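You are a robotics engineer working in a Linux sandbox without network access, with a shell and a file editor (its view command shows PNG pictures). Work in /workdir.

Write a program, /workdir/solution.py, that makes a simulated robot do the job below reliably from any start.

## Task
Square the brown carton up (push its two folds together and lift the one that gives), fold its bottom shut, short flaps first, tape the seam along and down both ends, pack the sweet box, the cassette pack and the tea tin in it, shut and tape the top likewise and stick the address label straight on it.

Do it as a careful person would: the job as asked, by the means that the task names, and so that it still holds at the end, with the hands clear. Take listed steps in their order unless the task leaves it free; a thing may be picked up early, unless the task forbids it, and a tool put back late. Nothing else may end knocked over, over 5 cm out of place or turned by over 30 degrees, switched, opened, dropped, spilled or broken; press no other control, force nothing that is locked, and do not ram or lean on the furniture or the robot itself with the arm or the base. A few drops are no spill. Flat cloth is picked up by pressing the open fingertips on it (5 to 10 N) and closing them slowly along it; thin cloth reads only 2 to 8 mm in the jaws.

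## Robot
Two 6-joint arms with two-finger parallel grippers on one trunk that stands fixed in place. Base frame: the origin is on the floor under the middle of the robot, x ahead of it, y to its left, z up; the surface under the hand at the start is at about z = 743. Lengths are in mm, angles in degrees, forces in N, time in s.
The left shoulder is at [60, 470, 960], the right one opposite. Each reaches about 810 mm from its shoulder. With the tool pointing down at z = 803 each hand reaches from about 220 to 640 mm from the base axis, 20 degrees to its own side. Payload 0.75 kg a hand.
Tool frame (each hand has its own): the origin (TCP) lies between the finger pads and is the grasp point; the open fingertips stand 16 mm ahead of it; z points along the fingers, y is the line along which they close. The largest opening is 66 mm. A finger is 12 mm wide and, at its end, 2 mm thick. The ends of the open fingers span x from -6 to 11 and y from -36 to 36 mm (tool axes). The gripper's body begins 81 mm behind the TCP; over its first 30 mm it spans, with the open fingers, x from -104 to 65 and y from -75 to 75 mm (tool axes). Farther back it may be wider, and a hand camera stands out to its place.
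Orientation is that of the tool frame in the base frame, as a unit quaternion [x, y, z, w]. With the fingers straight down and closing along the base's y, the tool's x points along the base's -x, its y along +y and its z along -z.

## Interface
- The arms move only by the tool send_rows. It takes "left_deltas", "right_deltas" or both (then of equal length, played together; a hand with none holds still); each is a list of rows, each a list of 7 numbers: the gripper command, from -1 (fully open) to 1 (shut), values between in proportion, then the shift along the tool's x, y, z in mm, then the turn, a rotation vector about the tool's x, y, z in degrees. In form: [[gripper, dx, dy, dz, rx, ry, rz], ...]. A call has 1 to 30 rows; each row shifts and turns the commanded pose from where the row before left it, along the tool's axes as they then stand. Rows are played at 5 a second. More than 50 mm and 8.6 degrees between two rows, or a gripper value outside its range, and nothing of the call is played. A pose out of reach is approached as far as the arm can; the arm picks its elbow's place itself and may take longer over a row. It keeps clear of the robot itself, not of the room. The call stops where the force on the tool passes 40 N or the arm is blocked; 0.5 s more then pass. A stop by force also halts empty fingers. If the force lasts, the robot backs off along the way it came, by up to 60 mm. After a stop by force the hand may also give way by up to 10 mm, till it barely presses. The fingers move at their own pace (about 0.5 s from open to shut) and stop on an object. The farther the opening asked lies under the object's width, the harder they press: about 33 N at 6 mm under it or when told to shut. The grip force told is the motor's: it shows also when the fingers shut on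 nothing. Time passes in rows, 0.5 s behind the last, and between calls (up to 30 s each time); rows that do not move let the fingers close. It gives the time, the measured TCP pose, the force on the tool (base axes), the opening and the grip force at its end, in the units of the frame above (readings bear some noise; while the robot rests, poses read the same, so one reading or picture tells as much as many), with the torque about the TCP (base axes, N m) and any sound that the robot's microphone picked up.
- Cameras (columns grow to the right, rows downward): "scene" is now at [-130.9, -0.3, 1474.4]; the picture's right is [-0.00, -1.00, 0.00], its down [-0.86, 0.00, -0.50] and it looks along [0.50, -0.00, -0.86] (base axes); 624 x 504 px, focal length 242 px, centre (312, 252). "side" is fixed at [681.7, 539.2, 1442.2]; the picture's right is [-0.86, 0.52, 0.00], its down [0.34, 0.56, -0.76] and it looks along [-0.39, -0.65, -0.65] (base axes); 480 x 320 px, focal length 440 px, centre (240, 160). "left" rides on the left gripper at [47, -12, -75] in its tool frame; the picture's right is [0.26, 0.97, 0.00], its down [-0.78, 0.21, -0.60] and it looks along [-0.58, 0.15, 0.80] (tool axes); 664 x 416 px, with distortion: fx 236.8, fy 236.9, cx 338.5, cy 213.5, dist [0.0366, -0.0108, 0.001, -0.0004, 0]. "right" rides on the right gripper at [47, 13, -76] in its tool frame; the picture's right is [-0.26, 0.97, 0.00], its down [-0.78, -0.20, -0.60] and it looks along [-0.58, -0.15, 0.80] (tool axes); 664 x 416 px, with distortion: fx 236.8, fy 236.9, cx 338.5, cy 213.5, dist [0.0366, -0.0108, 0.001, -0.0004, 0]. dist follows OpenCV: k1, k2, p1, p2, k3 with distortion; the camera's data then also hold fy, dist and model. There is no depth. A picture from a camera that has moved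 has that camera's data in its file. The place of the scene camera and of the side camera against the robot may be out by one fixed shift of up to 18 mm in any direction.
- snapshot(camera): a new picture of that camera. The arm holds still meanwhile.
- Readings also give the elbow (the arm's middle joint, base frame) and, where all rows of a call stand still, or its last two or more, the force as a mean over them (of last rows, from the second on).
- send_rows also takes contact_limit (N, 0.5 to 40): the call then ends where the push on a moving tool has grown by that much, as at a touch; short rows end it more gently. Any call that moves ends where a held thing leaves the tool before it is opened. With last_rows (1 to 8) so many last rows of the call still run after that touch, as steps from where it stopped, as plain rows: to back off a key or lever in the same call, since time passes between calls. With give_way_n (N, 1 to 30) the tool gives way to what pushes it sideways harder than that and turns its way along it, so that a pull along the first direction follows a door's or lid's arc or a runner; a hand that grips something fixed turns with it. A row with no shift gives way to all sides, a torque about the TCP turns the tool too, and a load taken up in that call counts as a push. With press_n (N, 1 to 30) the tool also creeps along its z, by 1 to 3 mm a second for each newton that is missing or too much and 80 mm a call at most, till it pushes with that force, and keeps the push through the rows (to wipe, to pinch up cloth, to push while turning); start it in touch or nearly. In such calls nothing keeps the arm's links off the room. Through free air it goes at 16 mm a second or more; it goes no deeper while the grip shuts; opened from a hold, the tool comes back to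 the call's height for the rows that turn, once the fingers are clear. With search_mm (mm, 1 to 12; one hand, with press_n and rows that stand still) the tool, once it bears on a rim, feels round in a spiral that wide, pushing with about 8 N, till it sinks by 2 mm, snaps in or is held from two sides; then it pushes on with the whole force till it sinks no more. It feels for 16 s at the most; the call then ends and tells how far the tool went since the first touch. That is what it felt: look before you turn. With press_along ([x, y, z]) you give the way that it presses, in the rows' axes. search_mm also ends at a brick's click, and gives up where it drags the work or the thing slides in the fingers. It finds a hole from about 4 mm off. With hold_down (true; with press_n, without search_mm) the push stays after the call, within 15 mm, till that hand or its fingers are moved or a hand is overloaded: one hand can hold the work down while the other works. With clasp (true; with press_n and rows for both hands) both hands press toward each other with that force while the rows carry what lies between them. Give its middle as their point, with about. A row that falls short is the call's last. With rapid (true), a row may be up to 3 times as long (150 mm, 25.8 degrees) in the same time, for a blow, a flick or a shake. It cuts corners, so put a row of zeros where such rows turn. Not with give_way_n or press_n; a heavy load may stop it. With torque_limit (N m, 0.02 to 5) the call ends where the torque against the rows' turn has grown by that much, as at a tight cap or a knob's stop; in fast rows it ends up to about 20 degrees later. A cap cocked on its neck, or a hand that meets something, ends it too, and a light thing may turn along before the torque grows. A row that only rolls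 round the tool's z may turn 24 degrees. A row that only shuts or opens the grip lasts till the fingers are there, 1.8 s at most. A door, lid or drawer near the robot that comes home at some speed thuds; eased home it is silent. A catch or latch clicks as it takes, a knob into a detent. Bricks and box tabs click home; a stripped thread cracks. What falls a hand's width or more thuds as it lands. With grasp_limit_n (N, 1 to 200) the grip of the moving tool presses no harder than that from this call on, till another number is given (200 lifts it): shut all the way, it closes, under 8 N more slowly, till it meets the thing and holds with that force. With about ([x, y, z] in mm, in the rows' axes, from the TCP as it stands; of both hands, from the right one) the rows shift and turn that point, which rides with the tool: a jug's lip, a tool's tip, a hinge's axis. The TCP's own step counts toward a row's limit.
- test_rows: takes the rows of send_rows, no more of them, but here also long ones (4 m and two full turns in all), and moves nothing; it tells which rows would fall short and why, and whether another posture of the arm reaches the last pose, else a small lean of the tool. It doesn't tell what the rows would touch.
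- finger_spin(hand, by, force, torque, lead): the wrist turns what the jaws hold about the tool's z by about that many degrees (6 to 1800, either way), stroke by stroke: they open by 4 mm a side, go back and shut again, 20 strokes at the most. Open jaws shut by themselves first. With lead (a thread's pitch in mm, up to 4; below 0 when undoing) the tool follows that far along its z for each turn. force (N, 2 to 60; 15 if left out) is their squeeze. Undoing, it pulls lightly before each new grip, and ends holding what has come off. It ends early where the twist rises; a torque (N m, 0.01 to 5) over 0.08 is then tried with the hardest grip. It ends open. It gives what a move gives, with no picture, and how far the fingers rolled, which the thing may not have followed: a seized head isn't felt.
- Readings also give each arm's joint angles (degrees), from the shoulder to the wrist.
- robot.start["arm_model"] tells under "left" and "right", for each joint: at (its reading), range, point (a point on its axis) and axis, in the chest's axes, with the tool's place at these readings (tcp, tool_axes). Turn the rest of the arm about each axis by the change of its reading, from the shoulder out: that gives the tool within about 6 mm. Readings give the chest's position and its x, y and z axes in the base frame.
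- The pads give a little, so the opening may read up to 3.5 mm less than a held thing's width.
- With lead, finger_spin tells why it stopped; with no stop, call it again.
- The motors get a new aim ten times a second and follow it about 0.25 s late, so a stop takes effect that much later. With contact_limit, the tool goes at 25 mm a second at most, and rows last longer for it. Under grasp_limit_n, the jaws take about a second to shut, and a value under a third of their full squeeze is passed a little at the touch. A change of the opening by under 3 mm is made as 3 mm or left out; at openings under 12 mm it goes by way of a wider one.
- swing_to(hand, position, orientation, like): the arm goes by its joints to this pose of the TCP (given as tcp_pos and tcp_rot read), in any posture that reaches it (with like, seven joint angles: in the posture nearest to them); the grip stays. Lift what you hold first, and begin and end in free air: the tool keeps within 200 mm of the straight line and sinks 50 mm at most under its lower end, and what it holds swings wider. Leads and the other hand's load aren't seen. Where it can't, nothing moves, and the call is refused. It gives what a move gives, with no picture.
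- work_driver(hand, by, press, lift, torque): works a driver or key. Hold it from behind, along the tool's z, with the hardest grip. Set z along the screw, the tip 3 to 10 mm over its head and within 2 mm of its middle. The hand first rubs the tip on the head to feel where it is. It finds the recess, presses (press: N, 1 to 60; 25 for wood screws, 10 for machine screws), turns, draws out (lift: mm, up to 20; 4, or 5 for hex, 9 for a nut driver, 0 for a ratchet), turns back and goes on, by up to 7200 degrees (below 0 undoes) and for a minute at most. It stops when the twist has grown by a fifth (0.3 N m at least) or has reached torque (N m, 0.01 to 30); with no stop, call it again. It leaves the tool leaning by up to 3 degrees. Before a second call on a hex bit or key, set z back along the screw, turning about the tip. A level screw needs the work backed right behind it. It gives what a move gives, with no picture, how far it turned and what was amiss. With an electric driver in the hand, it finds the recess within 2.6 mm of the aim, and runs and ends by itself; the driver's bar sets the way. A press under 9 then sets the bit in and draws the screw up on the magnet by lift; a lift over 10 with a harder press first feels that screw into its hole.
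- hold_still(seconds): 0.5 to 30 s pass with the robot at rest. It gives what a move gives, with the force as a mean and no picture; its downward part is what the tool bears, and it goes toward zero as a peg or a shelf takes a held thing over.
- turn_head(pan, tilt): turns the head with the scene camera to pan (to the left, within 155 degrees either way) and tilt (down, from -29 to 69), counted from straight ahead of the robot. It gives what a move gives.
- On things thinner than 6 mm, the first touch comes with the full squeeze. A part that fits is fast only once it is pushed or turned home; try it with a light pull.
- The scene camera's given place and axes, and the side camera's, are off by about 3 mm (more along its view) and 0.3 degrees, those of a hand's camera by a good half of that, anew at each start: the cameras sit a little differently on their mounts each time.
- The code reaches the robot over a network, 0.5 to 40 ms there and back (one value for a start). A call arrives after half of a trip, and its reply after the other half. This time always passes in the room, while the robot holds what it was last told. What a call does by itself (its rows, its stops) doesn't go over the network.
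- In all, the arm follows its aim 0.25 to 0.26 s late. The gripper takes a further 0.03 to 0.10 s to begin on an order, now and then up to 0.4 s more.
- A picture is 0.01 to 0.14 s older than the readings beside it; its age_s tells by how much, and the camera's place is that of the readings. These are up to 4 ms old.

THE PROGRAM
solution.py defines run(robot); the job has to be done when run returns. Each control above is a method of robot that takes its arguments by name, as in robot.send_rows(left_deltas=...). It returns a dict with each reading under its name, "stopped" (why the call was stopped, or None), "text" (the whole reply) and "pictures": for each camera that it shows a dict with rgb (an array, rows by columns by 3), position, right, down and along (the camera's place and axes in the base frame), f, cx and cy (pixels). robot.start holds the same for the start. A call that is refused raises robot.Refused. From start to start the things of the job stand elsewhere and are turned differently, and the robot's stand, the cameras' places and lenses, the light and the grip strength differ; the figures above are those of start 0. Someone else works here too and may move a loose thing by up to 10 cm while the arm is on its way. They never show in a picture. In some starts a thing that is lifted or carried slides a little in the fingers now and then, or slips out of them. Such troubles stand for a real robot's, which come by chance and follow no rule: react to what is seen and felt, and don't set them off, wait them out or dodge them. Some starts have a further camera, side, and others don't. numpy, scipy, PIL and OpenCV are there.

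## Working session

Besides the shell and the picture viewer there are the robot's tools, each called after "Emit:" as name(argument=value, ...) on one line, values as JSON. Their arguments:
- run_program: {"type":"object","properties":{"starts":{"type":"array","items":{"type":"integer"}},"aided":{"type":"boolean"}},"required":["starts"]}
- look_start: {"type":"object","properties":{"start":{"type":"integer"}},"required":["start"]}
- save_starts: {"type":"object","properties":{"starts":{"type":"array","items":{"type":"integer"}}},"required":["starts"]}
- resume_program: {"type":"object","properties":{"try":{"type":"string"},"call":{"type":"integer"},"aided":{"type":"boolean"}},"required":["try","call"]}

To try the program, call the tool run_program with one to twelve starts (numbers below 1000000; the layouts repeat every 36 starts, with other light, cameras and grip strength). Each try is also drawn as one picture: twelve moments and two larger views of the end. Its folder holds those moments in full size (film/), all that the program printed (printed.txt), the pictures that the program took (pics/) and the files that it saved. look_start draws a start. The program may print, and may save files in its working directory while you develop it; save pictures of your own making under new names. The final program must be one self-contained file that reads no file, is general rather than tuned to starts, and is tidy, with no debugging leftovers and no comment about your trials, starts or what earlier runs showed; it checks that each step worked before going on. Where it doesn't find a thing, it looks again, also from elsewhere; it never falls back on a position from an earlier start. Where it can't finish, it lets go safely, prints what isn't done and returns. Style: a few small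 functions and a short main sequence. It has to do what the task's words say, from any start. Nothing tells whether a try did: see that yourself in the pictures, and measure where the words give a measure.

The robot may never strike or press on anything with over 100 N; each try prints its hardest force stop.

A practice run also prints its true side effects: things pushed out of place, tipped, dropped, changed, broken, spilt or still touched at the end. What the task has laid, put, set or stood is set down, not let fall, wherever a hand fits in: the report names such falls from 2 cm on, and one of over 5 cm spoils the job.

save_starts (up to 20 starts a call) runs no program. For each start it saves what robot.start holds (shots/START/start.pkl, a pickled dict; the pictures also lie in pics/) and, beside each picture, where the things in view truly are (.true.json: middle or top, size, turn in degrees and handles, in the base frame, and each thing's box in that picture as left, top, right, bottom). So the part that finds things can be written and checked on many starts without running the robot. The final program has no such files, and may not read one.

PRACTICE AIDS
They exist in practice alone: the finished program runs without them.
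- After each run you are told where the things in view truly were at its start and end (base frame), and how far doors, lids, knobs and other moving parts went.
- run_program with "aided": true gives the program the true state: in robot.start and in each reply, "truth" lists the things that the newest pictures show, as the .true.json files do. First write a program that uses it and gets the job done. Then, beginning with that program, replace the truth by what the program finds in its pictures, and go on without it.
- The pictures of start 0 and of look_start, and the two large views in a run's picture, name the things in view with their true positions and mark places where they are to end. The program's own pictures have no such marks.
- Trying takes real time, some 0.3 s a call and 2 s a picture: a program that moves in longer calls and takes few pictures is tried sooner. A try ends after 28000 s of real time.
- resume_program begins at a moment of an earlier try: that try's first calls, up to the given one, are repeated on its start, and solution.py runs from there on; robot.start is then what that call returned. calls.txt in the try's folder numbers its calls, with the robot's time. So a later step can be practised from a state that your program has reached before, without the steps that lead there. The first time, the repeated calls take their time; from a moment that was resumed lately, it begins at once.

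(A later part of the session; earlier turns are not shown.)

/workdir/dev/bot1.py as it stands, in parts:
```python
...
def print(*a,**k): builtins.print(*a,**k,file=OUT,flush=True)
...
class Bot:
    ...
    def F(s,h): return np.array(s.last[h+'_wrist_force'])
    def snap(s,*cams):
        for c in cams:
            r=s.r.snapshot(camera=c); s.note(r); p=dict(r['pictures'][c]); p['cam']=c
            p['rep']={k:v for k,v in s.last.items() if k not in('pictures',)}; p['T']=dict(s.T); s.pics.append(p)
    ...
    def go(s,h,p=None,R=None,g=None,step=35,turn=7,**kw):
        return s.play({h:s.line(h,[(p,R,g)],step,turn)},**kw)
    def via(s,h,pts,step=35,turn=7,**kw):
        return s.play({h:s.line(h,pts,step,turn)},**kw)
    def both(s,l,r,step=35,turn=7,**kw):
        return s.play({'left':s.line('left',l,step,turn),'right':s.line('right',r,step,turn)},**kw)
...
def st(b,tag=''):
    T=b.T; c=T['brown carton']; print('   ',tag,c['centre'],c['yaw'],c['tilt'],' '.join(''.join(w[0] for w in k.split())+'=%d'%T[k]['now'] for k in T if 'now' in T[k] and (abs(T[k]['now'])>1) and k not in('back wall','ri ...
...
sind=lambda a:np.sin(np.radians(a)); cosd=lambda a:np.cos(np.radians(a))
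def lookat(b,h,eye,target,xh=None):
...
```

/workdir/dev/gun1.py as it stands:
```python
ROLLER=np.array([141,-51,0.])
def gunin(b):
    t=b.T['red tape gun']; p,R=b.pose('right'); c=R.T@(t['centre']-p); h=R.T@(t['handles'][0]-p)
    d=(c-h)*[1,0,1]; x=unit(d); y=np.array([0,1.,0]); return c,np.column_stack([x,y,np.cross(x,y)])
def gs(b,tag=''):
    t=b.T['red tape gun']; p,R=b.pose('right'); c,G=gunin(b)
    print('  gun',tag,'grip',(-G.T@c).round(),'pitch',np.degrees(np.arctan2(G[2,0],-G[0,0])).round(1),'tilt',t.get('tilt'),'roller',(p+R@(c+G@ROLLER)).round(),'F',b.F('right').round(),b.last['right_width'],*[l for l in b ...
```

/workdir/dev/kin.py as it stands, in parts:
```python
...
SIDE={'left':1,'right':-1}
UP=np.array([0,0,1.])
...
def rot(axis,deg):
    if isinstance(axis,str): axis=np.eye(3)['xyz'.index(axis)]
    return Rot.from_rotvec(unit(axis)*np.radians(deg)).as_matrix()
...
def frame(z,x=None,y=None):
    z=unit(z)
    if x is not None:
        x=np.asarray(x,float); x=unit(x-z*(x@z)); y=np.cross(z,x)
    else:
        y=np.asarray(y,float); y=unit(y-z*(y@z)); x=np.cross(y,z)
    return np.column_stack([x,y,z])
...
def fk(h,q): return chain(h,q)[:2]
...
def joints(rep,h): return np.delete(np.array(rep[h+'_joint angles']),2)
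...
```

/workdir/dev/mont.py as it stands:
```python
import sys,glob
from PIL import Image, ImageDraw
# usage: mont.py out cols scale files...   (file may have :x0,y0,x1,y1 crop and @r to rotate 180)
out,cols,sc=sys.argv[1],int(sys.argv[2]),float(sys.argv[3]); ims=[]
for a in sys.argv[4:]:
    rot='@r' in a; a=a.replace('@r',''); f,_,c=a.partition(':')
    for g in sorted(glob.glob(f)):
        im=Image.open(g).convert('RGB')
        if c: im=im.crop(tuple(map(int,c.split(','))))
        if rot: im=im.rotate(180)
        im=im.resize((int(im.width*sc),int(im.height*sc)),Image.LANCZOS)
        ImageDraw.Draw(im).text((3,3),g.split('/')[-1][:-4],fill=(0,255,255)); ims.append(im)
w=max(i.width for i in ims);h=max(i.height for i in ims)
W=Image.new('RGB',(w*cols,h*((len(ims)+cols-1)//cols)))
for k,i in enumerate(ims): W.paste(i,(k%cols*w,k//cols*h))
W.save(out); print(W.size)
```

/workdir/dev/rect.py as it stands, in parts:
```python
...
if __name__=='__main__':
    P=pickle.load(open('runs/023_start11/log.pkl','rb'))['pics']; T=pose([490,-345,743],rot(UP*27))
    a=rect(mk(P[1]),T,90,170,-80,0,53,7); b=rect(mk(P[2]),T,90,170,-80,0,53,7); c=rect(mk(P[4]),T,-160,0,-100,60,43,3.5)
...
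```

Emit:
resume_program(try="010_start11", call=18, aided=true)

```text
start 11: the program ran to its end; ended at 60 s after 29 calls; force stops 0; side effects: carton left is still touched; pc gun is still touched; picture: runs/027_start11/film.png
truly, at the start (base frame, mm): brown carton middle [380.0, 9.0, 745.0], turned -91.0 degrees; sweet box middle [442.0, 231.0, 761.0], turned -141.0 degrees; brown carton inside top [333.0, 9.0, 821.0], turned -91.0 degrees; cassette pack middle [306.0, 297.0, 778.0], turned -71.0 degrees; tea tin middle [585.0, 190.0, 778.0], turned 13.0 degrees; address label middle [552.0, 307.0, 818.0], turned -89.0 degrees; brown carton front bottom flap middle [289.0, 10.0, 745.0], turned to 0.0 degrees (shut 90.0, open 0.0); label feeder middle [590.0, 308.0, 780.0], turned -89.0 degrees; brown carton left bottom flap middle [293.0, 45.0, 751.0], turned to 0.0 degrees (shut 90.0, open 0.0); brown carton back bottom flap middle [287.0, -140.0, 754.0], turned to 0.0 degrees (shut 90.0, open 0.0); brown carton left wall middle [381.0, 44.0, 751.0], turned to 2.0 degrees (shut 90.0, open 0.0); brown carton back wall middle [378.0, -141.0, 754.0], turned to 178.0 degrees (shut 90.0, open 0.0); brown carton left top flap middle [468.0, 43.0, 751.0], turned to 0.0 degrees (shut 90.0, open 0.0); brown carton front top flap middle [472.0, 8.0, 745.0], turned to 0.0 degrees (shut 90.0, open 0.0); brown carton back top flap middle [470.0, -142.0, 754.0], turned to 0.0 degrees (shut 90.0, open 0.0)
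truly, at the end (base frame, mm): brown carton middle [380.0, 9.0, 745.0], turned -91.0 degrees; sweet box middle [440.0, 418.0, 761.0], turned -180.0 degrees; brown carton inside top [333.0, 9.0, 821.0], turned -91.0 degrees; cassette pack middle [304.0, 401.0, 778.0], turned -90.0 degrees; tea tin middle [585.0, 190.0, 778.0], turned 13.0 degrees; address label middle [552.0, 307.0, 818.0], turned -89.0 degrees; brown carton left wall middle [381.0, 44.0, 751.0], turned to 2.0 degrees (shut 90.0, open 0.0); red tape gun middle [328.0, -60.0, 934.0], turned -15.0 degrees; brown carton left top flap middle [468.0, 42.0, 751.0], turned to 0.0 degrees (shut 90.0, open 0.0); brown carton left bottom flap middle [293.0, 45.0, 751.0], turned to 0.0 degrees (shut 90.0, open 0.0); brown carton front top flap middle [472.0, 7.0, 745.0], turned to 0.0 degrees (shut 90.0, open 0.0); brown carton front bottom flap middle [289.0, 10.0, 745.0], turned to 0.0 degrees (shut 90.0, open 0.0); brown carton back wall middle [378.0, -141.0, 754.0], turned to 178.0 degrees (shut 90.0, open 0.0); brown carton back top flap middle [470.0, -143.0, 753.0], turned to 0.5 degrees (shut 90.0, open 0.0); brown carton back bottom flap middle [287.0, -140.0, 753.0], turned to 0.5 degrees (shut 90.0, open 0.0); label feeder middle [590.0, 308.0, 780.0], turned -89.0 degrees
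truly, parts that move: brown carton front bottom flap turns from 90 (shut) to 0 (open) degrees: 0 at the start, 0 to 0 on the way, 0 at the end; brown carton left bottom flap turns from 90 (shut) to 0 (open) degrees: 0 at the start, 0 to 0 on the way, 0 at the end; brown carton back bottom flap turns from 90 (shut) to 0 (open) degrees: 0 at the start, 0 to 0.6 on the way, 0.5 at the end; brown carton left wall turns from 90 (shut) to 0 (open) degrees: 2 at the start, 2 to 2 on the way, 2 at the end; brown carton back wall turns from 90 (shut) to 0 (open) degrees: 178 at the start, 178 to 178 on the way, 178 at the end; brown carton left top flap turns from 90 (shut) to 0 (open) degrees: 0 at the start, 0 to 0 on the way, 0 at the end; brown carton front top flap turns from 90 (shut) to 0 (open) degrees: 0 at the start, 0 to 0 on the way, 0 at the end; brown carton back top flap turns from 90 (shut) to 0 (open) degrees: 0 at the start, 0 to 0.5 on the way, 0.5 at the end
```

```bash
cd /workdir; ./last 3 0.8 4
```

```text
runs/027_start11
 gun grip [-64. -16. 1.] pitch 39.1 tilt 6 roller [ 638. -333. 791.] F [-3. -1. 6.] 21.8
 gun grip [-65. -16. 2.] pitch 39.5 tilt 6 roller [ 636. -331. 930.] F [ 1. 1. -6.] 21.7
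 gun grip [-66. -19. -4.] pitch 39.7 tilt 89 roller [419. -68. 784.] F [ 1. 0. -2.] 21.7
 gun grip [-65. -19. -4.] pitch 39.6 tilt 89 roller [418. -63. 779.] F [ 1. 0. -2.] 21.7
 gun grip [-65. -18. -4.] pitch 39.3 tilt 89 roller [420. -62. 767.] F [ 1. 1. -1.] 21.7
 gun pressed grip [-65. -18. -3.] pitch 38.8 tilt 89 roller [420. -61. 767.] F [ 1. -1. 16.] 21.8
 gun grip [-64. -19. -3.] pitch 39.0 tilt 89 roller [403. -63. 767.] F [ 6. 3. 10.] 21.8
 gun grip [-63. -19. -4.] pitch 39.7 tilt 90 roller [375. -62. 768.] F [ 6. 3. 10.] 21.8
 gun grip [-63. -19. -4.] pitch 39.1 tilt 89 roller [351. -65. 768.] F [4. 3. 8.] 21.8
 gun -10 grip [-63. -10. -4.] pitch 37.5 tilt 87 roller [326. -74. 754.] F [-5. -2. 3.] 23.9
 gun -30 grip [-63. -12. -3.] pitch 38.4 tilt 88 roller [332. -73. 751.] F [-8. -4. 0.] 23.7
 gun -40 grip [-62. -12. -3.] pitch 36.7 tilt 87 roller [336. -69. 770.] F [-8. -4. 11.] 23.7
REACH right [524. -56.1 874.5]
 gun -50 grip [-63. -11. -3.] pitch 35.9 tilt 88 roller [338. -70. 776.] F [-7. -5. 14.] 23.9
 gun grip [-62. -9. -4.] pitch 36.8 tilt 85 roller [333. -75. 751.] F [5. 3. 1.] 24.4
 gun grip [-63. -9. -4.] pitch 36.9 tilt 85 roller [291. -77. 751.] F [6. 4. 1.] 24.4
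 gun grip [-63. -19. -5.] pitch 39.6 tilt 89 roller [293. -62. 788.] F [ 4. 5. -6.] 21.8
(1593, 664)
```

View /workdir/v/a.png

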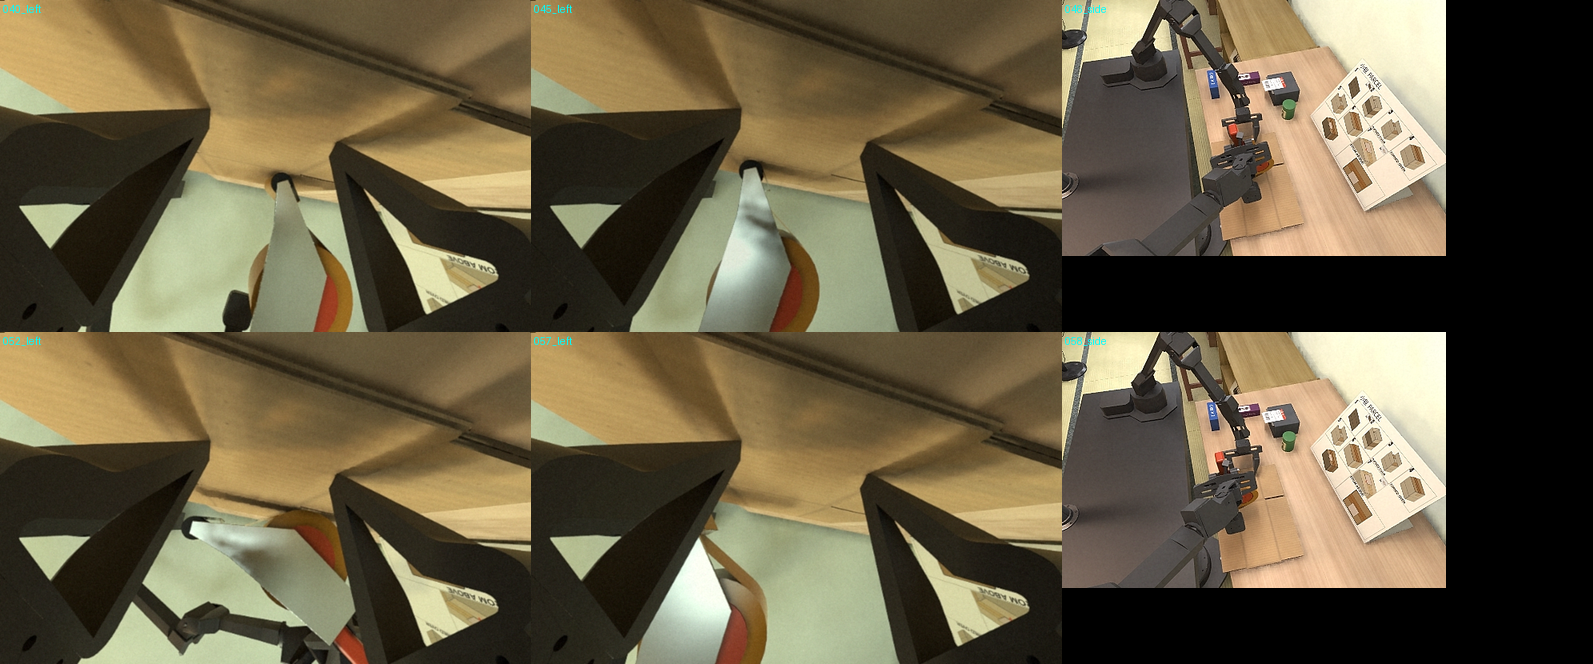

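```bash
cd /workdir; ls runs/027_start11/film; python3 dev/mont.py v/a.png 2 2.5 runs/027_start11/pics/045_left.png:200,130,480,300 runs/027_start11/pics/052_left.png:180,130,460,300 runs/027_start11/pics/057_left.png:180,130,460,300 runs/027_start11/pics/058_side.png:130,150,410,320
```

```text
00_25s.png
01_26s.png
02_31s.png
03_31s.png
04_31s.png
05_38s.png
06_38s.png
07_44s.png
08_50s.png
09_50s.png
10_55s.png
11_60s.png
(1400, 850)
```

View /workdir/v/a.png

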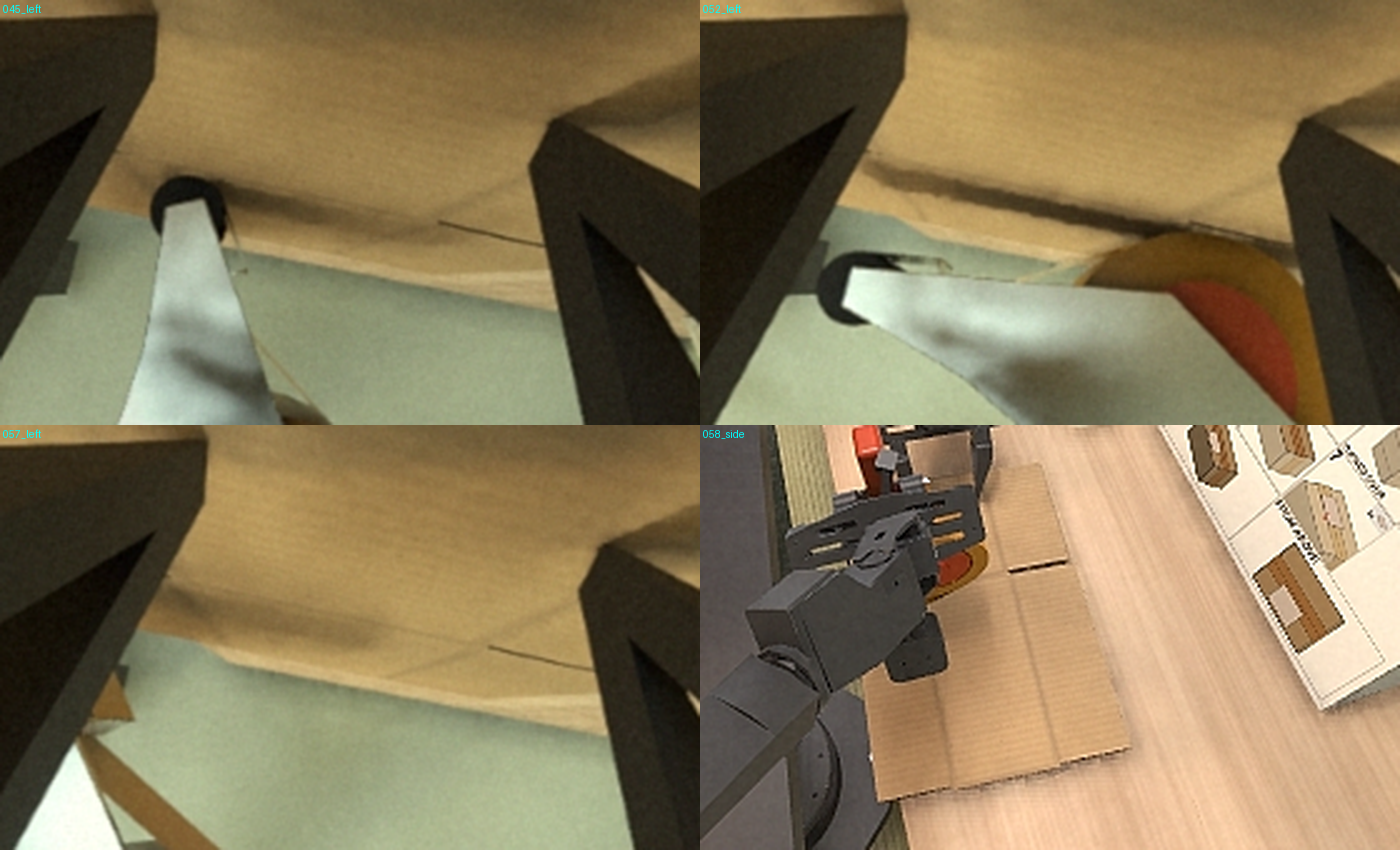

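View /workdir/runs/027_start11/film.png

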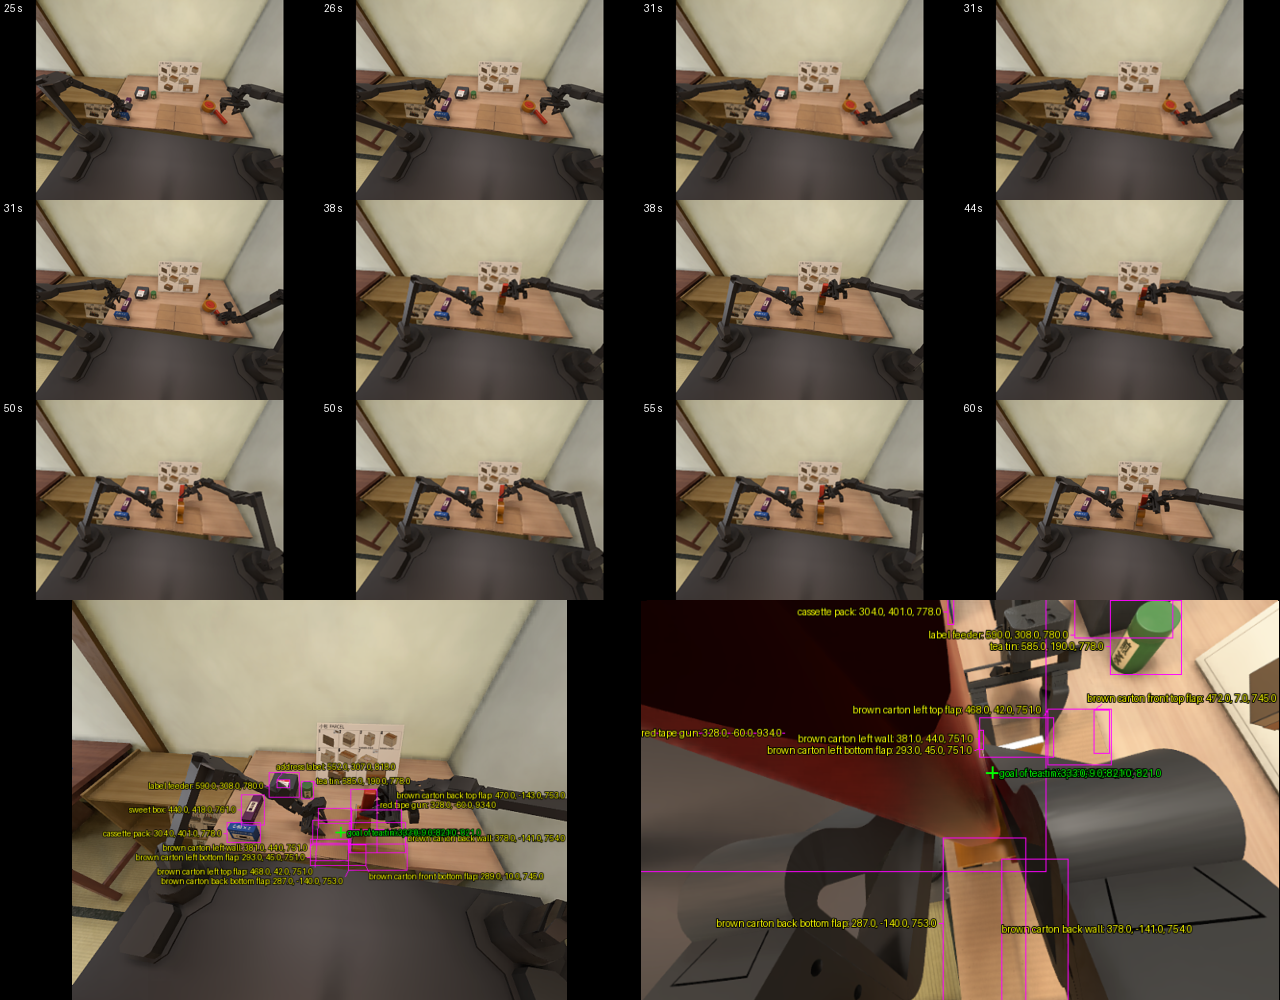

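```bash
cd /workdir; cat runs/027_start11/calls.txt | sed -n '18,30p' | tr '\n' ';'; cat > dev/e_1.py <<'E'
def main(b):
    b.quiet=True
    b.snap('scene'); T=b.T
    def at(x,zz,beta):
        c,G=IN; Q=rot('y',-beta)@frame([0,-1,0],x=[0,0,-1]); R=Q@G.T
        return np.array([x,44,752+12.5+zz])-R@(c+G@ROLLER),R
    IN=gunin(b)
    lookat(b,'left',[420,220,900],[380,44,760])
    b.via('right',[at(420,120,20),at(420,25,20)],learn=True); gs(b)
    IN=gunin(b); b.go('right',*at(410,15,20),learn=True); gs(b)
    b.go('right',*at(410,0,20),step=5); gs(b); b.push['right']=-UP*12; b.go('right',*at(410,0,20)); b.r.hold_still(seconds=2); gs(b,'pressed'); b.snap('left')
    for x in(390,370): b.go('right',*at(x,0,20),step=5); gs(b)
    b.snap('left'); b.push['right']=-UP*6
    for be in(30,40,50): b.go('right',*at(370,0,be),step=10); gs(b,be)
    b.snap('left')
    b.go('right',*at(330,0,50),step=5); gs(b)
    b.push['right']=UP*0
    b.go('right',*at(320,30,50),step=10); gs(b); b.snap('left')
E
./mk dev/gun1.py dev/e_1.py
```

```text
18 25.9 s send_rows;19 25.9 s snapshot;20 28.7 s send_rows;21 30.2 s send_rows;22 31.4 s send_rows;23 31.4 s snapshot;24 33.0 s send_rows;25 37.9 s send_rows;26 38.0 s snapshot;27 38.7 s send_rows;28 40.1 s send_rows;29 40.8 s send_rows;30 42.0 s send_rows;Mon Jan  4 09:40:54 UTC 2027
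```

Emit:
resume_program(try="027_start11", call=24, aided=true)

```text
start 11: the program ran to its end; ended at 56 s after 19 calls; force stops 0; side effects: pc gun is still touched; picture: runs/028_start11/film.png
truly, at the start (base frame, mm): brown carton middle [380.0, 9.0, 745.0], turned -91.0 degrees; sweet box middle [442.0, 231.0, 761.0], turned -141.0 degrees; brown carton inside top [333.0, 9.0, 821.0], turned -91.0 degrees; cassette pack middle [306.0, 297.0, 778.0], turned -71.0 degrees; tea tin middle [585.0, 190.0, 778.0], turned 13.0 degrees; address label middle [552.0, 307.0, 818.0], turned -89.0 degrees; brown carton front bottom flap middle [289.0, 10.0, 745.0], turned to 0.0 degrees (shut 90.0, open 0.0); label feeder middle [590.0, 308.0, 780.0], turned -89.0 degrees; brown carton left bottom flap middle [293.0, 45.0, 751.0], turned to 0.0 degrees (shut 90.0, open 0.0); brown carton back bottom flap middle [287.0, -140.0, 754.0], turned to 0.0 degrees (shut 90.0, open 0.0); brown carton left wall middle [381.0, 44.0, 751.0], turned to 2.0 degrees (shut 90.0, open 0.0); brown carton back wall middle [378.0, -141.0, 754.0], turned to 178.0 degrees (shut 90.0, open 0.0); brown carton left top flap middle [468.0, 43.0, 751.0], turned to 0.0 degrees (shut 90.0, open 0.0); brown carton front top flap middle [472.0, 8.0, 745.0], turned to 0.0 degrees (shut 90.0, open 0.0); brown carton back top flap middle [470.0, -142.0, 754.0], turned to 0.0 degrees (shut 90.0, open 0.0)
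truly, at the end (base frame, mm): brown carton middle [380.0, 9.0, 745.0], turned -91.0 degrees; sweet box middle [440.0, 418.0, 761.0], turned -180.0 degrees; brown carton inside top [333.0, 9.0, 821.0], turned -91.0 degrees; cassette pack middle [304.0, 401.0, 778.0], turned -90.0 degrees; tea tin middle [585.0, 190.0, 778.0], turned 13.0 degrees; address label middle [552.0, 307.0, 818.0], turned -89.0 degrees; red tape gun middle [331.0, 34.0, 949.0], turned -7.0 degrees; brown carton left wall middle [381.0, 44.0, 751.0], turned to 2.0 degrees (shut 90.0, open 0.0); brown carton left top flap middle [468.0, 43.0, 751.0], turned to 0.0 degrees (shut 90.0, open 0.0); brown carton left bottom flap middle [293.0, 45.0, 751.0], turned to 0.0 degrees (shut 90.0, open 0.0); brown carton front top flap middle [472.0, 7.0, 745.0], turned to 0.0 degrees (shut 90.0, open 0.0); brown carton front bottom flap middle [289.0, 10.0, 745.0], turned to 0.0 degrees (shut 90.0, open 0.0); label feeder middle [590.0, 308.0, 780.0], turned -89.0 degrees; brown carton back bottom flap middle [287.0, -140.0, 754.0], turned to 0.0 degrees (shut 90.0, open 0.0); brown carton back wall middle [378.0, -141.0, 754.0], turned to 178.0 degrees (shut 90.0, open 0.0); brown carton back top flap middle [470.0, -142.0, 754.0], turned to 0.0 degrees (shut 90.0, open 0.0)
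truly, parts that move: brown carton front bottom flap turns from 90 (shut) to 0 (open) degrees: 0 at the start, 0 to 0 on the way, 0 at the end; brown carton left bottom flap turns from 90 (shut) to 0 (open) degrees: 0 at the start, 0 to 0 on the way, 0 at the end; brown carton back bottom flap turns from 90 (shut) to 0 (open) degrees: 0 at the start, 0 to 0 on the way, 0 at the end; brown carton left wall turns from 90 (shut) to 0 (open) degrees: 2 at the start, 2 to 2 on the way, 2 at the end; brown carton back wall turns from 90 (shut) to 0 (open) degrees: 178 at the start, 178 to 178 on the way, 178 at the end; brown carton left top flap turns from 90 (shut) to 0 (open) degrees: 0 at the start, 0 to 0 on the way, 0 at the end; brown carton front top flap turns from 90 (shut) to 0 (open) degrees: 0 at the start, 0 to 0 on the way, 0 at the end; brown carton back top flap turns from 90 (shut) to 0 (open) degrees: 0 at the start, 0 to 0 on the way, 0 at the end
```

```bash
cd /workdir; ./last 2 1 3
```

```text
runs/028_start11
 gun grip [-64. -19. -4.] pitch 39.8 tilt 88 roller [426. 35. 789.] F [ 1. 1. -2.] 21.7
 gun grip [-64. -19. -4.] pitch 39.9 tilt 89 roller [413. 38. 778.] F [ 0. 0. -2.] 21.7
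 gun grip [-63. -18. -3.] pitch 39.9 tilt 89 roller [412. 42. 766.] F [ 0. 0. -2.] 21.7
 gun pressed grip [-64. -18. -3.] pitch 38.6 tilt 89 roller [411. 41. 765.] F [-0. 2. 14.] 21.8
 gun grip [-61. -23. -3.] pitch 39.4 tilt 88 roller [401. 37. 765.] F [4. 5. 7.] 22.5
 gun grip [-59. -27. -4.] pitch 40.5 tilt 88 roller [388. 36. 763.] F [5. 5. 5.] 23.8
 gun 30 grip [-53. -21. 1.] pitch 40.5 tilt 87 roller [375. 33. 760.] F [ 4. 5. -1.] 23.8
 gun 40 grip [-52. -21. 1.] pitch 40.6 tilt 87 roller [375. 33. 761.] F [ 4. 4. -1.] 23.7
 gun 50 grip [-53. -22. 1.] pitch 40.4 tilt 87 roller [375. 33. 761.] F [ 3. 4. -1.] 23.7
 gun grip [-59. -13. -2.] pitch 39.5 tilt 87 roller [354. 22. 767.] F [ 3. 5. -5.] 21.8
 gun grip [-63. -18. -4.] pitch 40.0 tilt 88 roller [354. 29. 801.] F [ 1. 1. -7.] 21.8
(1328, 832)
```

View /workdir/v/a.png

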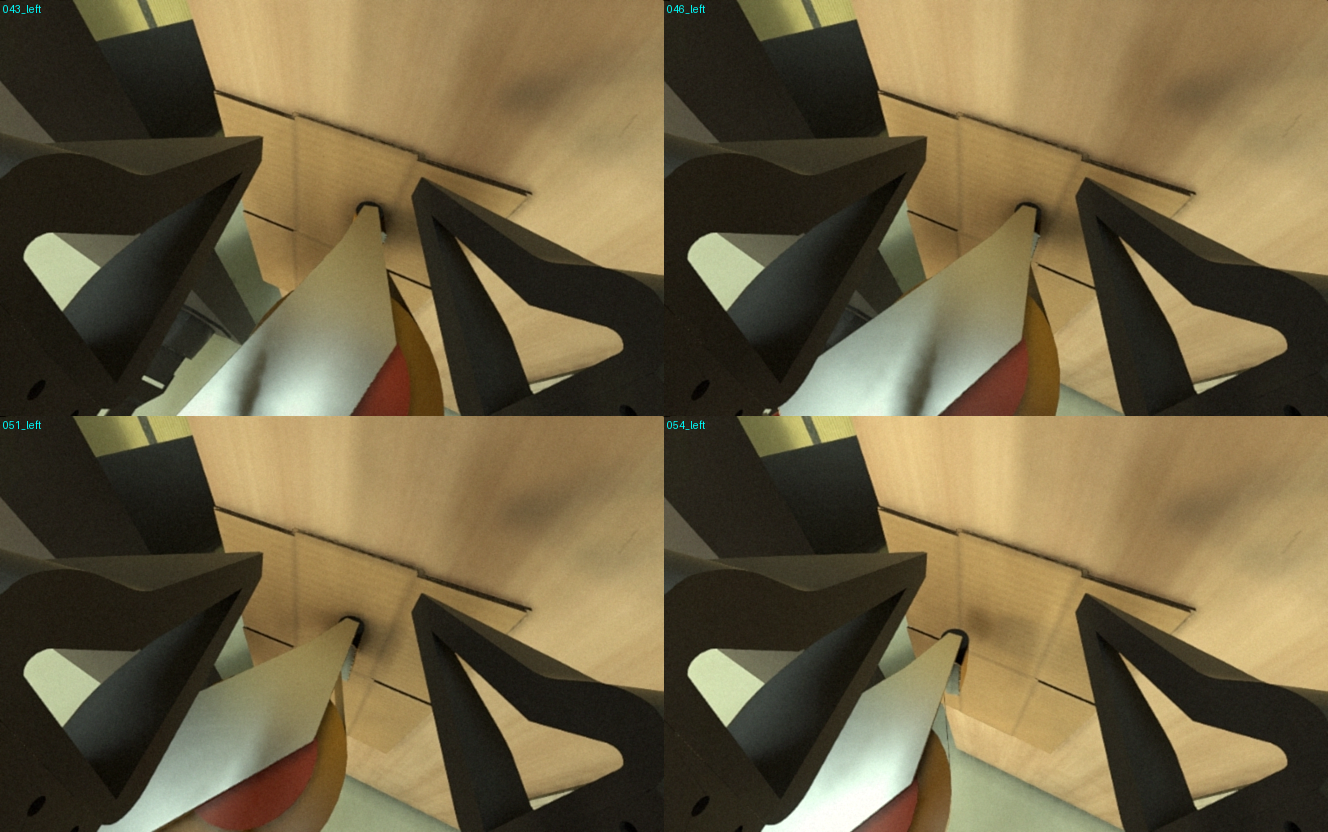

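```bash
cd /workdir
cat > dev/e_2.py <<'E'
def main(b):
    b.quiet=True
    b.snap('scene'); T=b.T; st(b)
    C=rot('z',T['brown carton']['yaw']); u,v,w=C.T; c=np.array([*T['brown carton']['centre'][:2],743+78.5])
    def tool(h,c,a,gap=0,pitch=0,g=-1):
        s=SIDE[h]; R=rot(u,-a)@frame(s*u,x=-w)@rot('y',pitch)
        return c-s*u*(113.5+gap)-R@[2,0,16],R,g
    def two(L,**k): b.both([tool('left',*a) for a in L],[tool('right',*a) for a in L],**k)
    two([(c+w*150,0,50,25),(c,0,20,25)],learn=True); two([(c,0,0,25)],step=6)
    b.push={'left':u*8,'right':-u*8}; two([(c,0,0,25)]*3); st(b,'clasp'); print(b.F('left'),b.F('right'))
    two([(c+w*60,0,0,15),(c+w*95,30,0,5),(c+w*95,60,0,0),(c+w*75,90,0,0)],step=20); b.snap('side','scene'); st(b,'air')
    two([(c+w*49,90,0,0)],step=6); st(b,'down')
    b.push={'left':u*0,'right':-u*0}; two([(c+w*49,90,0,0)]*3+[(c+w*49,90,40,0)],step=10); b.snap('side','scene','left','right'); st(b,'free')
E
./mk dev/e_2.py
```

```text
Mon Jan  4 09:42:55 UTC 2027
```

Emit:
resume_program(try="022_start11", call=40, aided=true)

```text
start 11: the program ran to its end; ended at 77 s after 13 calls; force stops 0; side effects: none; picture: runs/029_start11/film.png
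truly, at the start (base frame, mm): brown carton middle [380.0, 9.0, 745.0], turned -91.0 degrees; sweet box middle [442.0, 231.0, 761.0], turned -141.0 degrees; brown carton inside top [333.0, 9.0, 821.0], turned -91.0 degrees; cassette pack middle [306.0, 297.0, 778.0], turned -71.0 degrees; tea tin middle [585.0, 190.0, 778.0], turned 13.0 degrees; address label middle [552.0, 307.0, 818.0], turned -89.0 degrees; brown carton front bottom flap middle [289.0, 10.0, 745.0], turned to 0.0 degrees (shut 90.0, open 0.0); label feeder middle [590.0, 308.0, 780.0], turned -89.0 degrees; brown carton left bottom flap middle [293.0, 45.0, 751.0], turned to 0.0 degrees (shut 90.0, open 0.0); brown carton back bottom flap middle [287.0, -140.0, 754.0], turned to 0.0 degrees (shut 90.0, open 0.0); brown carton left wall middle [381.0, 44.0, 751.0], turned to 2.0 degrees (shut 90.0, open 0.0); brown carton back wall middle [378.0, -141.0, 754.0], turned to 178.0 degrees (shut 90.0, open 0.0); brown carton left top flap middle [468.0, 43.0, 751.0], turned to 0.0 degrees (shut 90.0, open 0.0); brown carton front top flap middle [472.0, 8.0, 745.0], turned to 0.0 degrees (shut 90.0, open 0.0); brown carton back top flap middle [470.0, -142.0, 754.0], turned to 0.0 degrees (shut 90.0, open 0.0)
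truly, at the end (base frame, mm): brown carton middle [264.0, -8.0, 872.0], turned -91.0 degrees; sweet box middle [440.0, 418.0, 761.0], turned -180.0 degrees; brown carton inside top [341.0, -9.0, 919.0], turned -91.0 degrees; cassette pack middle [304.0, 401.0, 778.0], turned -90.0 degrees; tea tin middle [585.0, 190.0, 778.0], turned 13.0 degrees; address label middle [552.0, 307.0, 818.0], turned -89.0 degrees; brown carton left wall middle [342.0, 100.0, 872.0], turned to 87.8 degrees (shut 90.0, open 0.0); brown carton right wall middle [340.0, -124.0, 872.0], turned to 87.8 degrees (shut 90.0, open 0.0); brown carton left top flap middle [342.0, 100.0, 784.0], turned to -0.0 degrees (shut 90.0, open 0.0); brown carton right top flap middle [340.0, -124.0, 784.0], turned to -0.0 degrees (shut 90.0, open 0.0); brown carton right bottom flap middle [340.0, -124.0, 959.0], turned to -0.0 degrees (shut 90.0, open 0.0); brown carton left bottom flap middle [342.0, 100.0, 959.0], turned to -0.0 degrees (shut 90.0, open 0.0); brown carton back wall middle [418.0, -15.0, 872.0], turned to 92.2 degrees (shut 90.0, open 0.0); brown carton back top flap middle [418.0, -15.0, 781.0], turned to 0.1 degrees (shut 90.0, open 0.0); brown carton back bottom flap middle [418.0, -15.0, 963.0], turned to 0.0 degrees (shut 90.0, open 0.0); red tape gun middle [490.0, -345.0, 772.0], turned 27.0 degrees
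truly, parts that move: brown carton front bottom flap turns from 90 (shut) to 0 (open) degrees: 0 at the start, 0 to 0.1 on the way, 0.1 at the end; brown carton left bottom flap turns from 90 (shut) to 0 (open) degrees: 0 at the start, 0 to 0 on the way, -0 at the end; brown carton back bottom flap turns from 90 (shut) to 0 (open) degrees: 0 at the start, 0 to 0 on the way, 0 at the end; brown carton left wall turns from 90 (shut) to 0 (open) degrees: 2 at the start, 2 to 89 on the way, 87.8 at the end; brown carton back wall turns from 90 (shut) to 0 (open) degrees: 178 at the start, 91 to 178 on the way, 92.2 at the end; brown carton left top flap turns from 90 (shut) to 0 (open) degrees: 0 at the start, 0 to 0 on the way, -0 at the end; brown carton front top flap turns from 90 (shut) to 0 (open) degrees: 0 at the start, 0 to 1.4 on the way, 1.4 at the end; brown carton back top flap turns from 90 (shut) to 0 (open) degrees: 0 at the start, 0 to 0.1 on the way, 0.1 at the end
```

```bash
cd /workdir; ./last 3 .7 3
```

```text
runs/029_start11
 [380.0, -13.0, 745.0] -91.0 0 lw=89
 clasp [380.0, -12.0, 745.0] -91.0 0 lw=88
[-4.2 13.5 2.3] [ -3.4 -12.7 1.2]
 air [261.0, -10.0, 899.0] -90.0 89 lw=87 ftf=1
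 down [262.0, -11.0, 874.0] -90.0 89 lw=87 ftf=1
 free [264.0, -8.0, 872.0] -91.0 90 lw=87 ftf=1
(1392, 704)
```

View /workdir/v/a.png

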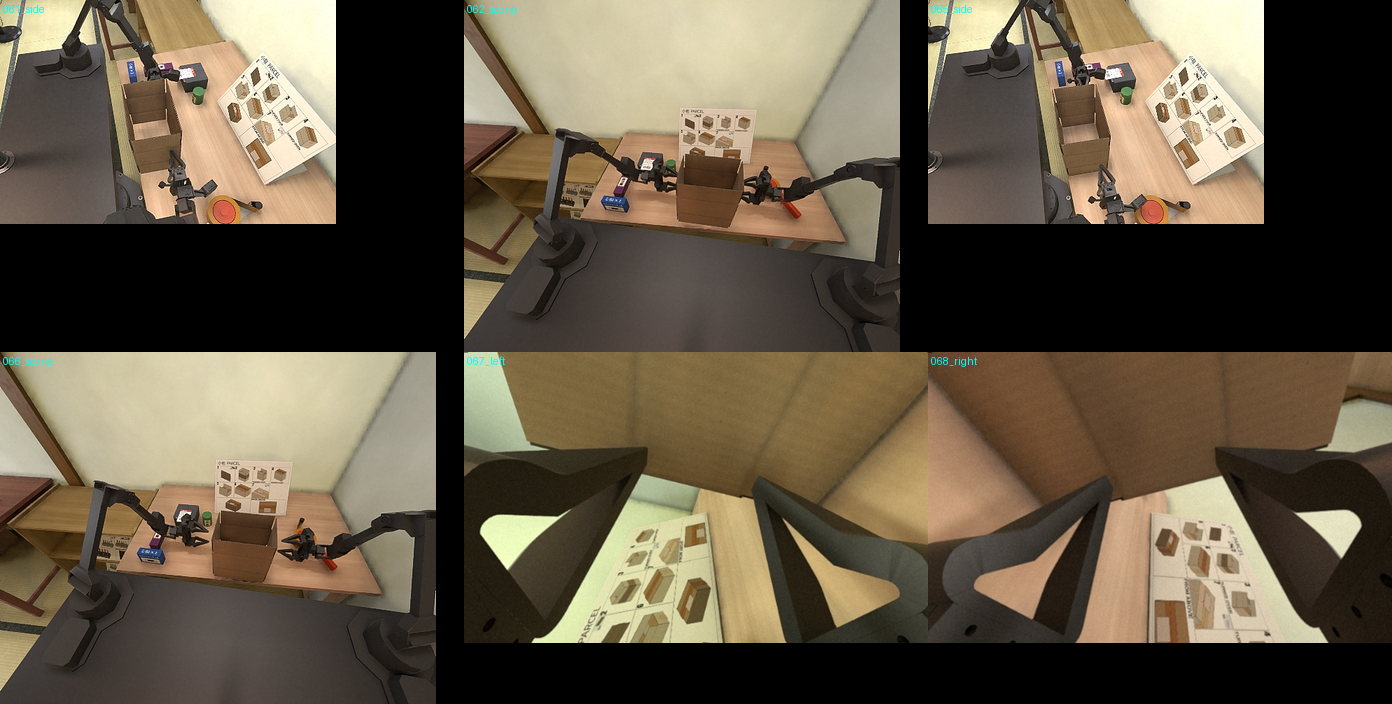

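```bash
cd /workdir; cat > dev/lg.py <<'E'
import sys,pickle,glob,os
sys.path.insert(0,'dev'); from kin import *
R=sys.argv[1] if len(sys.argv)>1 else max(glob.glob('runs/*'),key=os.path.getmtime)
for l in pickle.load(open(R+'/log.pkl','rb'))['log']:
    print(l['rep']['t'],*[f"{h[0]} {np.round(l['rep'][h+'_tcp_pos'])} e{(l['rep'][h+'_tcp_pos']-fk(h,l['q'][h])[0]).round()} q{joints(l['rep'],h).round()}".replace('.','') for h in l['hands']])
E
python3 dev/lg.py | tr -s ' '
```

```text
66.4 l [385 136 824] e[-1 -0 -3] q[ 26 34 118 100 55 -148] r [ 368 -156 832] e[ 3 4 14] q[ 24 31 122 97 57 -151]
67.7 l [386 119 826] e[-0 3 -1] q[ 28 34 116 101 53 -147] r [ 367 -142 820] e[ 2 -2 2] q[ 26 32 121 98 54 -150]
68.9 l [387 119 826] e[ 1 3 -1] q[ 28 34 116 101 53 -147] r [ 368 -142 819] e[ 3 -2 2] q[ 26 32 121 98 54 -150]
73.0 l [387 117 894] e[-1 -0 1] q[ 25 36 117 112 78 -65] r [ 367 -139 883] e[ 2 -1 0] q[ 23 35 122 109 79 -68]
74.7 l [387 116 869] e[-1 -1 2] q[ 25 41 116 113 79 -68] r [ 367 -139 860] e[ 2 -1 2] q[ 23 40 121 110 80 -71]
76.8 l [387 157 865] e[-1 -0 -1] q[ 19 40 119 108 82 -69] r [ 363 -176 860] e[-1 2 1] q[ 17 39 124 104 83 -72]
```

```bash
cd /workdir; tail -3 runs/029_start11/calls.txt; cat > dev/box1.py <<'E'
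def boxf(b):
    T=b.T; l,r=np.array(T['left wall']['centre']),np.array(T['right wall']['centre']); u=rot('z',T['brown carton']['yaw'])[:,0]
    return (l+r)/2,u,np.cross(UP,u)
def sf(b,tag=''):
    T=b.T; c=T['brown carton']; print(' ',tag,c['centre'],c['yaw'],c['tilt'],'sq',T['left wall']['now'],*[(e[0],[round(T.get(f'{k} {e} flap',{'now':-99})['now']) for k in('left','right','front','back')]) for e in('bottom','top')],b.F('left').round(),b.F('right').round())
E
cat > dev/e_2.py <<'E'
def main(b):
    b.quiet=True
    b.snap('scene','side'); T=b.T; sf(b); c,u,v=boxf(b)
    def tool(h,a,r,t,off=2):
        i=SIDE[h]*u; R=frame(i*sind(t)-UP*cosd(t),x=-i); d=UP*cosd(a)+i*sind(a); n=UP*sind(a)-i*cosd(a)
        return c-i*111.7+UP*49+d*r+n*off-R@[0,0,16],R,1
    def two(L,**k): b.both([tool('left',*a) for a in L],[tool('right',*a) for a in L],**k)
    two([(0,50,60,60),(0,50,55,20)],learn=True)
    for a,r,t in[(20,50,55),(45,50,50),(70,45,40),(90,40,30)]: two([(a,r,t)],step=10); sf(b,a)
    b.snap('side'); two([(60,40,30,40),(0,50,50,10)],step=10); sf(b,'free')
    two([(20,50,55),(45,50,50),(70,45,40),(90,40,30)],step=10)
    for a,r,t in[(115,35,25),(135,35,25),(150,35,20)]: two([(a,r,t)],step=10); sf(b,a)
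    b.snap('side'); two([(120,35,25),(90,35,25),(90,35,25,60)],step=10); sf(b,'free'); b.snap('side','scene')
    b.r.hold_still(seconds=5); b.snap('side'); sf(b,'later')
E
./mk dev/box1.py dev/e_2.py
```

```text
51 76.9 s snapshot
52 77.0 s snapshot
53 77.0 s snapshot
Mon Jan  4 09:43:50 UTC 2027
```

Emit:
resume_program(try="029_start11", call=49, aided=true)

```text
start 11: the program ran to its end; ended at 101 s after 19 calls; force stops 0; side effects: none; picture: runs/030_start11/film.png
truly, at the start (base frame, mm): brown carton middle [380.0, 9.0, 745.0], turned -91.0 degrees; sweet box middle [442.0, 231.0, 761.0], turned -141.0 degrees; brown carton inside top [333.0, 9.0, 821.0], turned -91.0 degrees; cassette pack middle [306.0, 297.0, 778.0], turned -71.0 degrees; tea tin middle [585.0, 190.0, 778.0], turned 13.0 degrees; address label middle [552.0, 307.0, 818.0], turned -89.0 degrees; brown carton front bottom flap middle [289.0, 10.0, 745.0], turned to 0.0 degrees (shut 90.0, open 0.0); label feeder middle [590.0, 308.0, 780.0], turned -89.0 degrees; brown carton left bottom flap middle [293.0, 45.0, 751.0], turned to 0.0 degrees (shut 90.0, open 0.0); brown carton back bottom flap middle [287.0, -140.0, 754.0], turned to 0.0 degrees (shut 90.0, open 0.0); brown carton left wall middle [381.0, 44.0, 751.0], turned to 2.0 degrees (shut 90.0, open 0.0); brown carton back wall middle [378.0, -141.0, 754.0], turned to 178.0 degrees (shut 90.0, open 0.0); brown carton left top flap middle [468.0, 43.0, 751.0], turned to 0.0 degrees (shut 90.0, open 0.0); brown carton front top flap middle [472.0, 8.0, 745.0], turned to 0.0 degrees (shut 90.0, open 0.0); brown carton back top flap middle [470.0, -142.0, 754.0], turned to 0.0 degrees (shut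 90.0, open 0.0)
truly, at the end (base frame, mm): brown carton middle [265.0, -9.0, 872.0], turned -90.0 degrees; sweet box middle [440.0, 418.0, 761.0], turned -180.0 degrees; brown carton inside top [342.0, -10.0, 919.0], turned -90.0 degrees; cassette pack middle [304.0, 401.0, 778.0], turned -90.0 degrees; tea tin middle [585.0, 190.0, 778.0], turned 13.0 degrees; address label middle [552.0, 307.0, 818.0], turned -89.0 degrees; brown carton left bottom flap middle [341.0, 63.0, 935.0], turned to 69.4 degrees (shut 90.0, open 0.0); brown carton right bottom flap middle [342.0, -87.0, 930.0], turned to 76.6 degrees (shut 90.0, open 0.0); brown carton back bottom flap middle [419.0, -17.0, 963.0], turned to -0.6 degrees (shut 90.0, open 0.0); brown carton front bottom flap middle [264.0, -9.0, 963.0], turned to -0.7 degrees (shut 90.0, open 0.0); brown carton left wall middle [343.0, 99.0, 872.0], turned to 87.5 degrees (shut 90.0, open 0.0); brown carton right wall middle [341.0, -125.0, 872.0], turned to 87.5 degrees (shut 90.0, open 0.0); brown carton back wall middle [418.0, -17.0, 872.0], turned to 92.5 degrees (shut 90.0, open 0.0); brown carton left top flap middle [343.0, 99.0, 784.0], turned to -0.0 degrees (shut 90.0, open 0.0); brown carton right top flap middle [341.0, -125.0, 784.0], turned to -0.0 degrees (shut 90.0, open 0.0); brown carton front top flap middle [265.0, -9.0, 781.0], turned to 0.5 degrees (shut 90.0, open 0.0)
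truly, parts that move: brown carton front bottom flap turns from 90 (shut) to 0 (open) degrees: 0 at the start, -0.7 to 0.1 on the way, -0.7 at the end; brown carton left bottom flap turns from 90 (shut) to 0 (open) degrees: 0 at the start, 0 to 135.3 on the way, 69.4 at the end; brown carton back bottom flap turns from 90 (shut) to 0 (open) degrees: 0 at the start, -0.6 to 0.3 on the way, -0.6 at the end; brown carton left wall turns from 90 (shut) to 0 (open) degrees: 2 at the start, 2 to 89 on the way, 87.5 at the end; brown carton back wall turns from 90 (shut) to 0 (open) degrees: 178 at the start, 91 to 178 on the way, 92.5 at the end; brown carton left top flap turns from 90 (shut) to 0 (open) degrees: 0 at the start, 0 to 0 on the way, -0 at the end; brown carton front top flap turns from 90 (shut) to 0 (open) degrees: 0 at the start, 0 to 1.4 on the way, 0.5 at the end; brown carton back top flap turns from 90 (shut) to 0 (open) degrees: 0 at the start, -0.9 to 0.6 on the way, 0.6 at the end
```

```bash
cd /workdir; ./last 3 1 3 3
```

```text
runs/030_start11
 [264.0, -8.0, 872.0] -91.0 90 sq 87.8 (b, [0, 0, -99, 0]) (t, [0, 0, -99, 0]) [ 4. -2. -5.] [ 3. 2. -4.]
 20 [264.0, -9.0, 872.0] -91.0 90 sq 87.8 (b, [16, 17, 0, 0]) (t, [0, 0, 1, 0]) [-4. 10. 2.] [-4. -8. 2.]
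 45 [264.0, -9.0, 872.0] -91.0 90 sq 87.8 (b, [40, 42, 0, 0]) (t, [0, 0, 1, 0]) [-4. 10. 2.] [-4. -9. 3.]
 70 [264.0, -9.0, 872.0] -91.0 90 sq 87.8 (b, [66, 66, 0, 0]) (t, [0, 0, 1, 0]) [-4. 4. 4.] [-1. -4. 6.]
 90 [263.0, -9.0, 872.0] -91.0 90 sq 87.8 (b, [86, 85, 0, 0]) (t, [0, 0, 1, -1]) [-2. 1. 4.] [-2. -1. 4.]
 free [263.0, -9.0, 872.0] -91.0 90 sq 87.8 (b, [43, 42, 0, 0]) (t, [0, 0, 1, -1]) [ 5. -3. -1.] [ 4. 4. -0.]
 115 [264.0, -9.0, 872.0] -91.0 90 sq 87.7 (b, [115, 111, 0, 0]) (t, [0, 0, 1, 0]) [-3. 2. 5.] [-3. -1. 4.]
 135 [265.0, -9.0, 872.0] -91.0 90 sq 87.7 (b, [120, 116, 0, 0]) (t, [0, 0, 1, 0]) [ 3. -7. 17.] [ 2. 8. 14.]
 150 [265.0, -9.0, 872.0] -90.0 90 sq 87.7 (b, [135, 148, 0, 0]) (t, [0, 0, 1, 1]) [-4. 0. 13.] [-2. 2. 4.]
 free [265.0, -9.0, 872.0] -90.0 90 sq 87.5 (b, [69, 77, -1, -1]) (t, [0, 0, 0, 1]) [-1. 1. -4.] [ 0. 0. -3.]
 later [265.0, -9.0, 872.0] -90.0 90 sq 87.5 (b, [69, 77, -1, -1]) (t, [0, 0, 0, 1]) [-1. 1. -4.] [ 0. 0. -3.]
(1440, 320)
```

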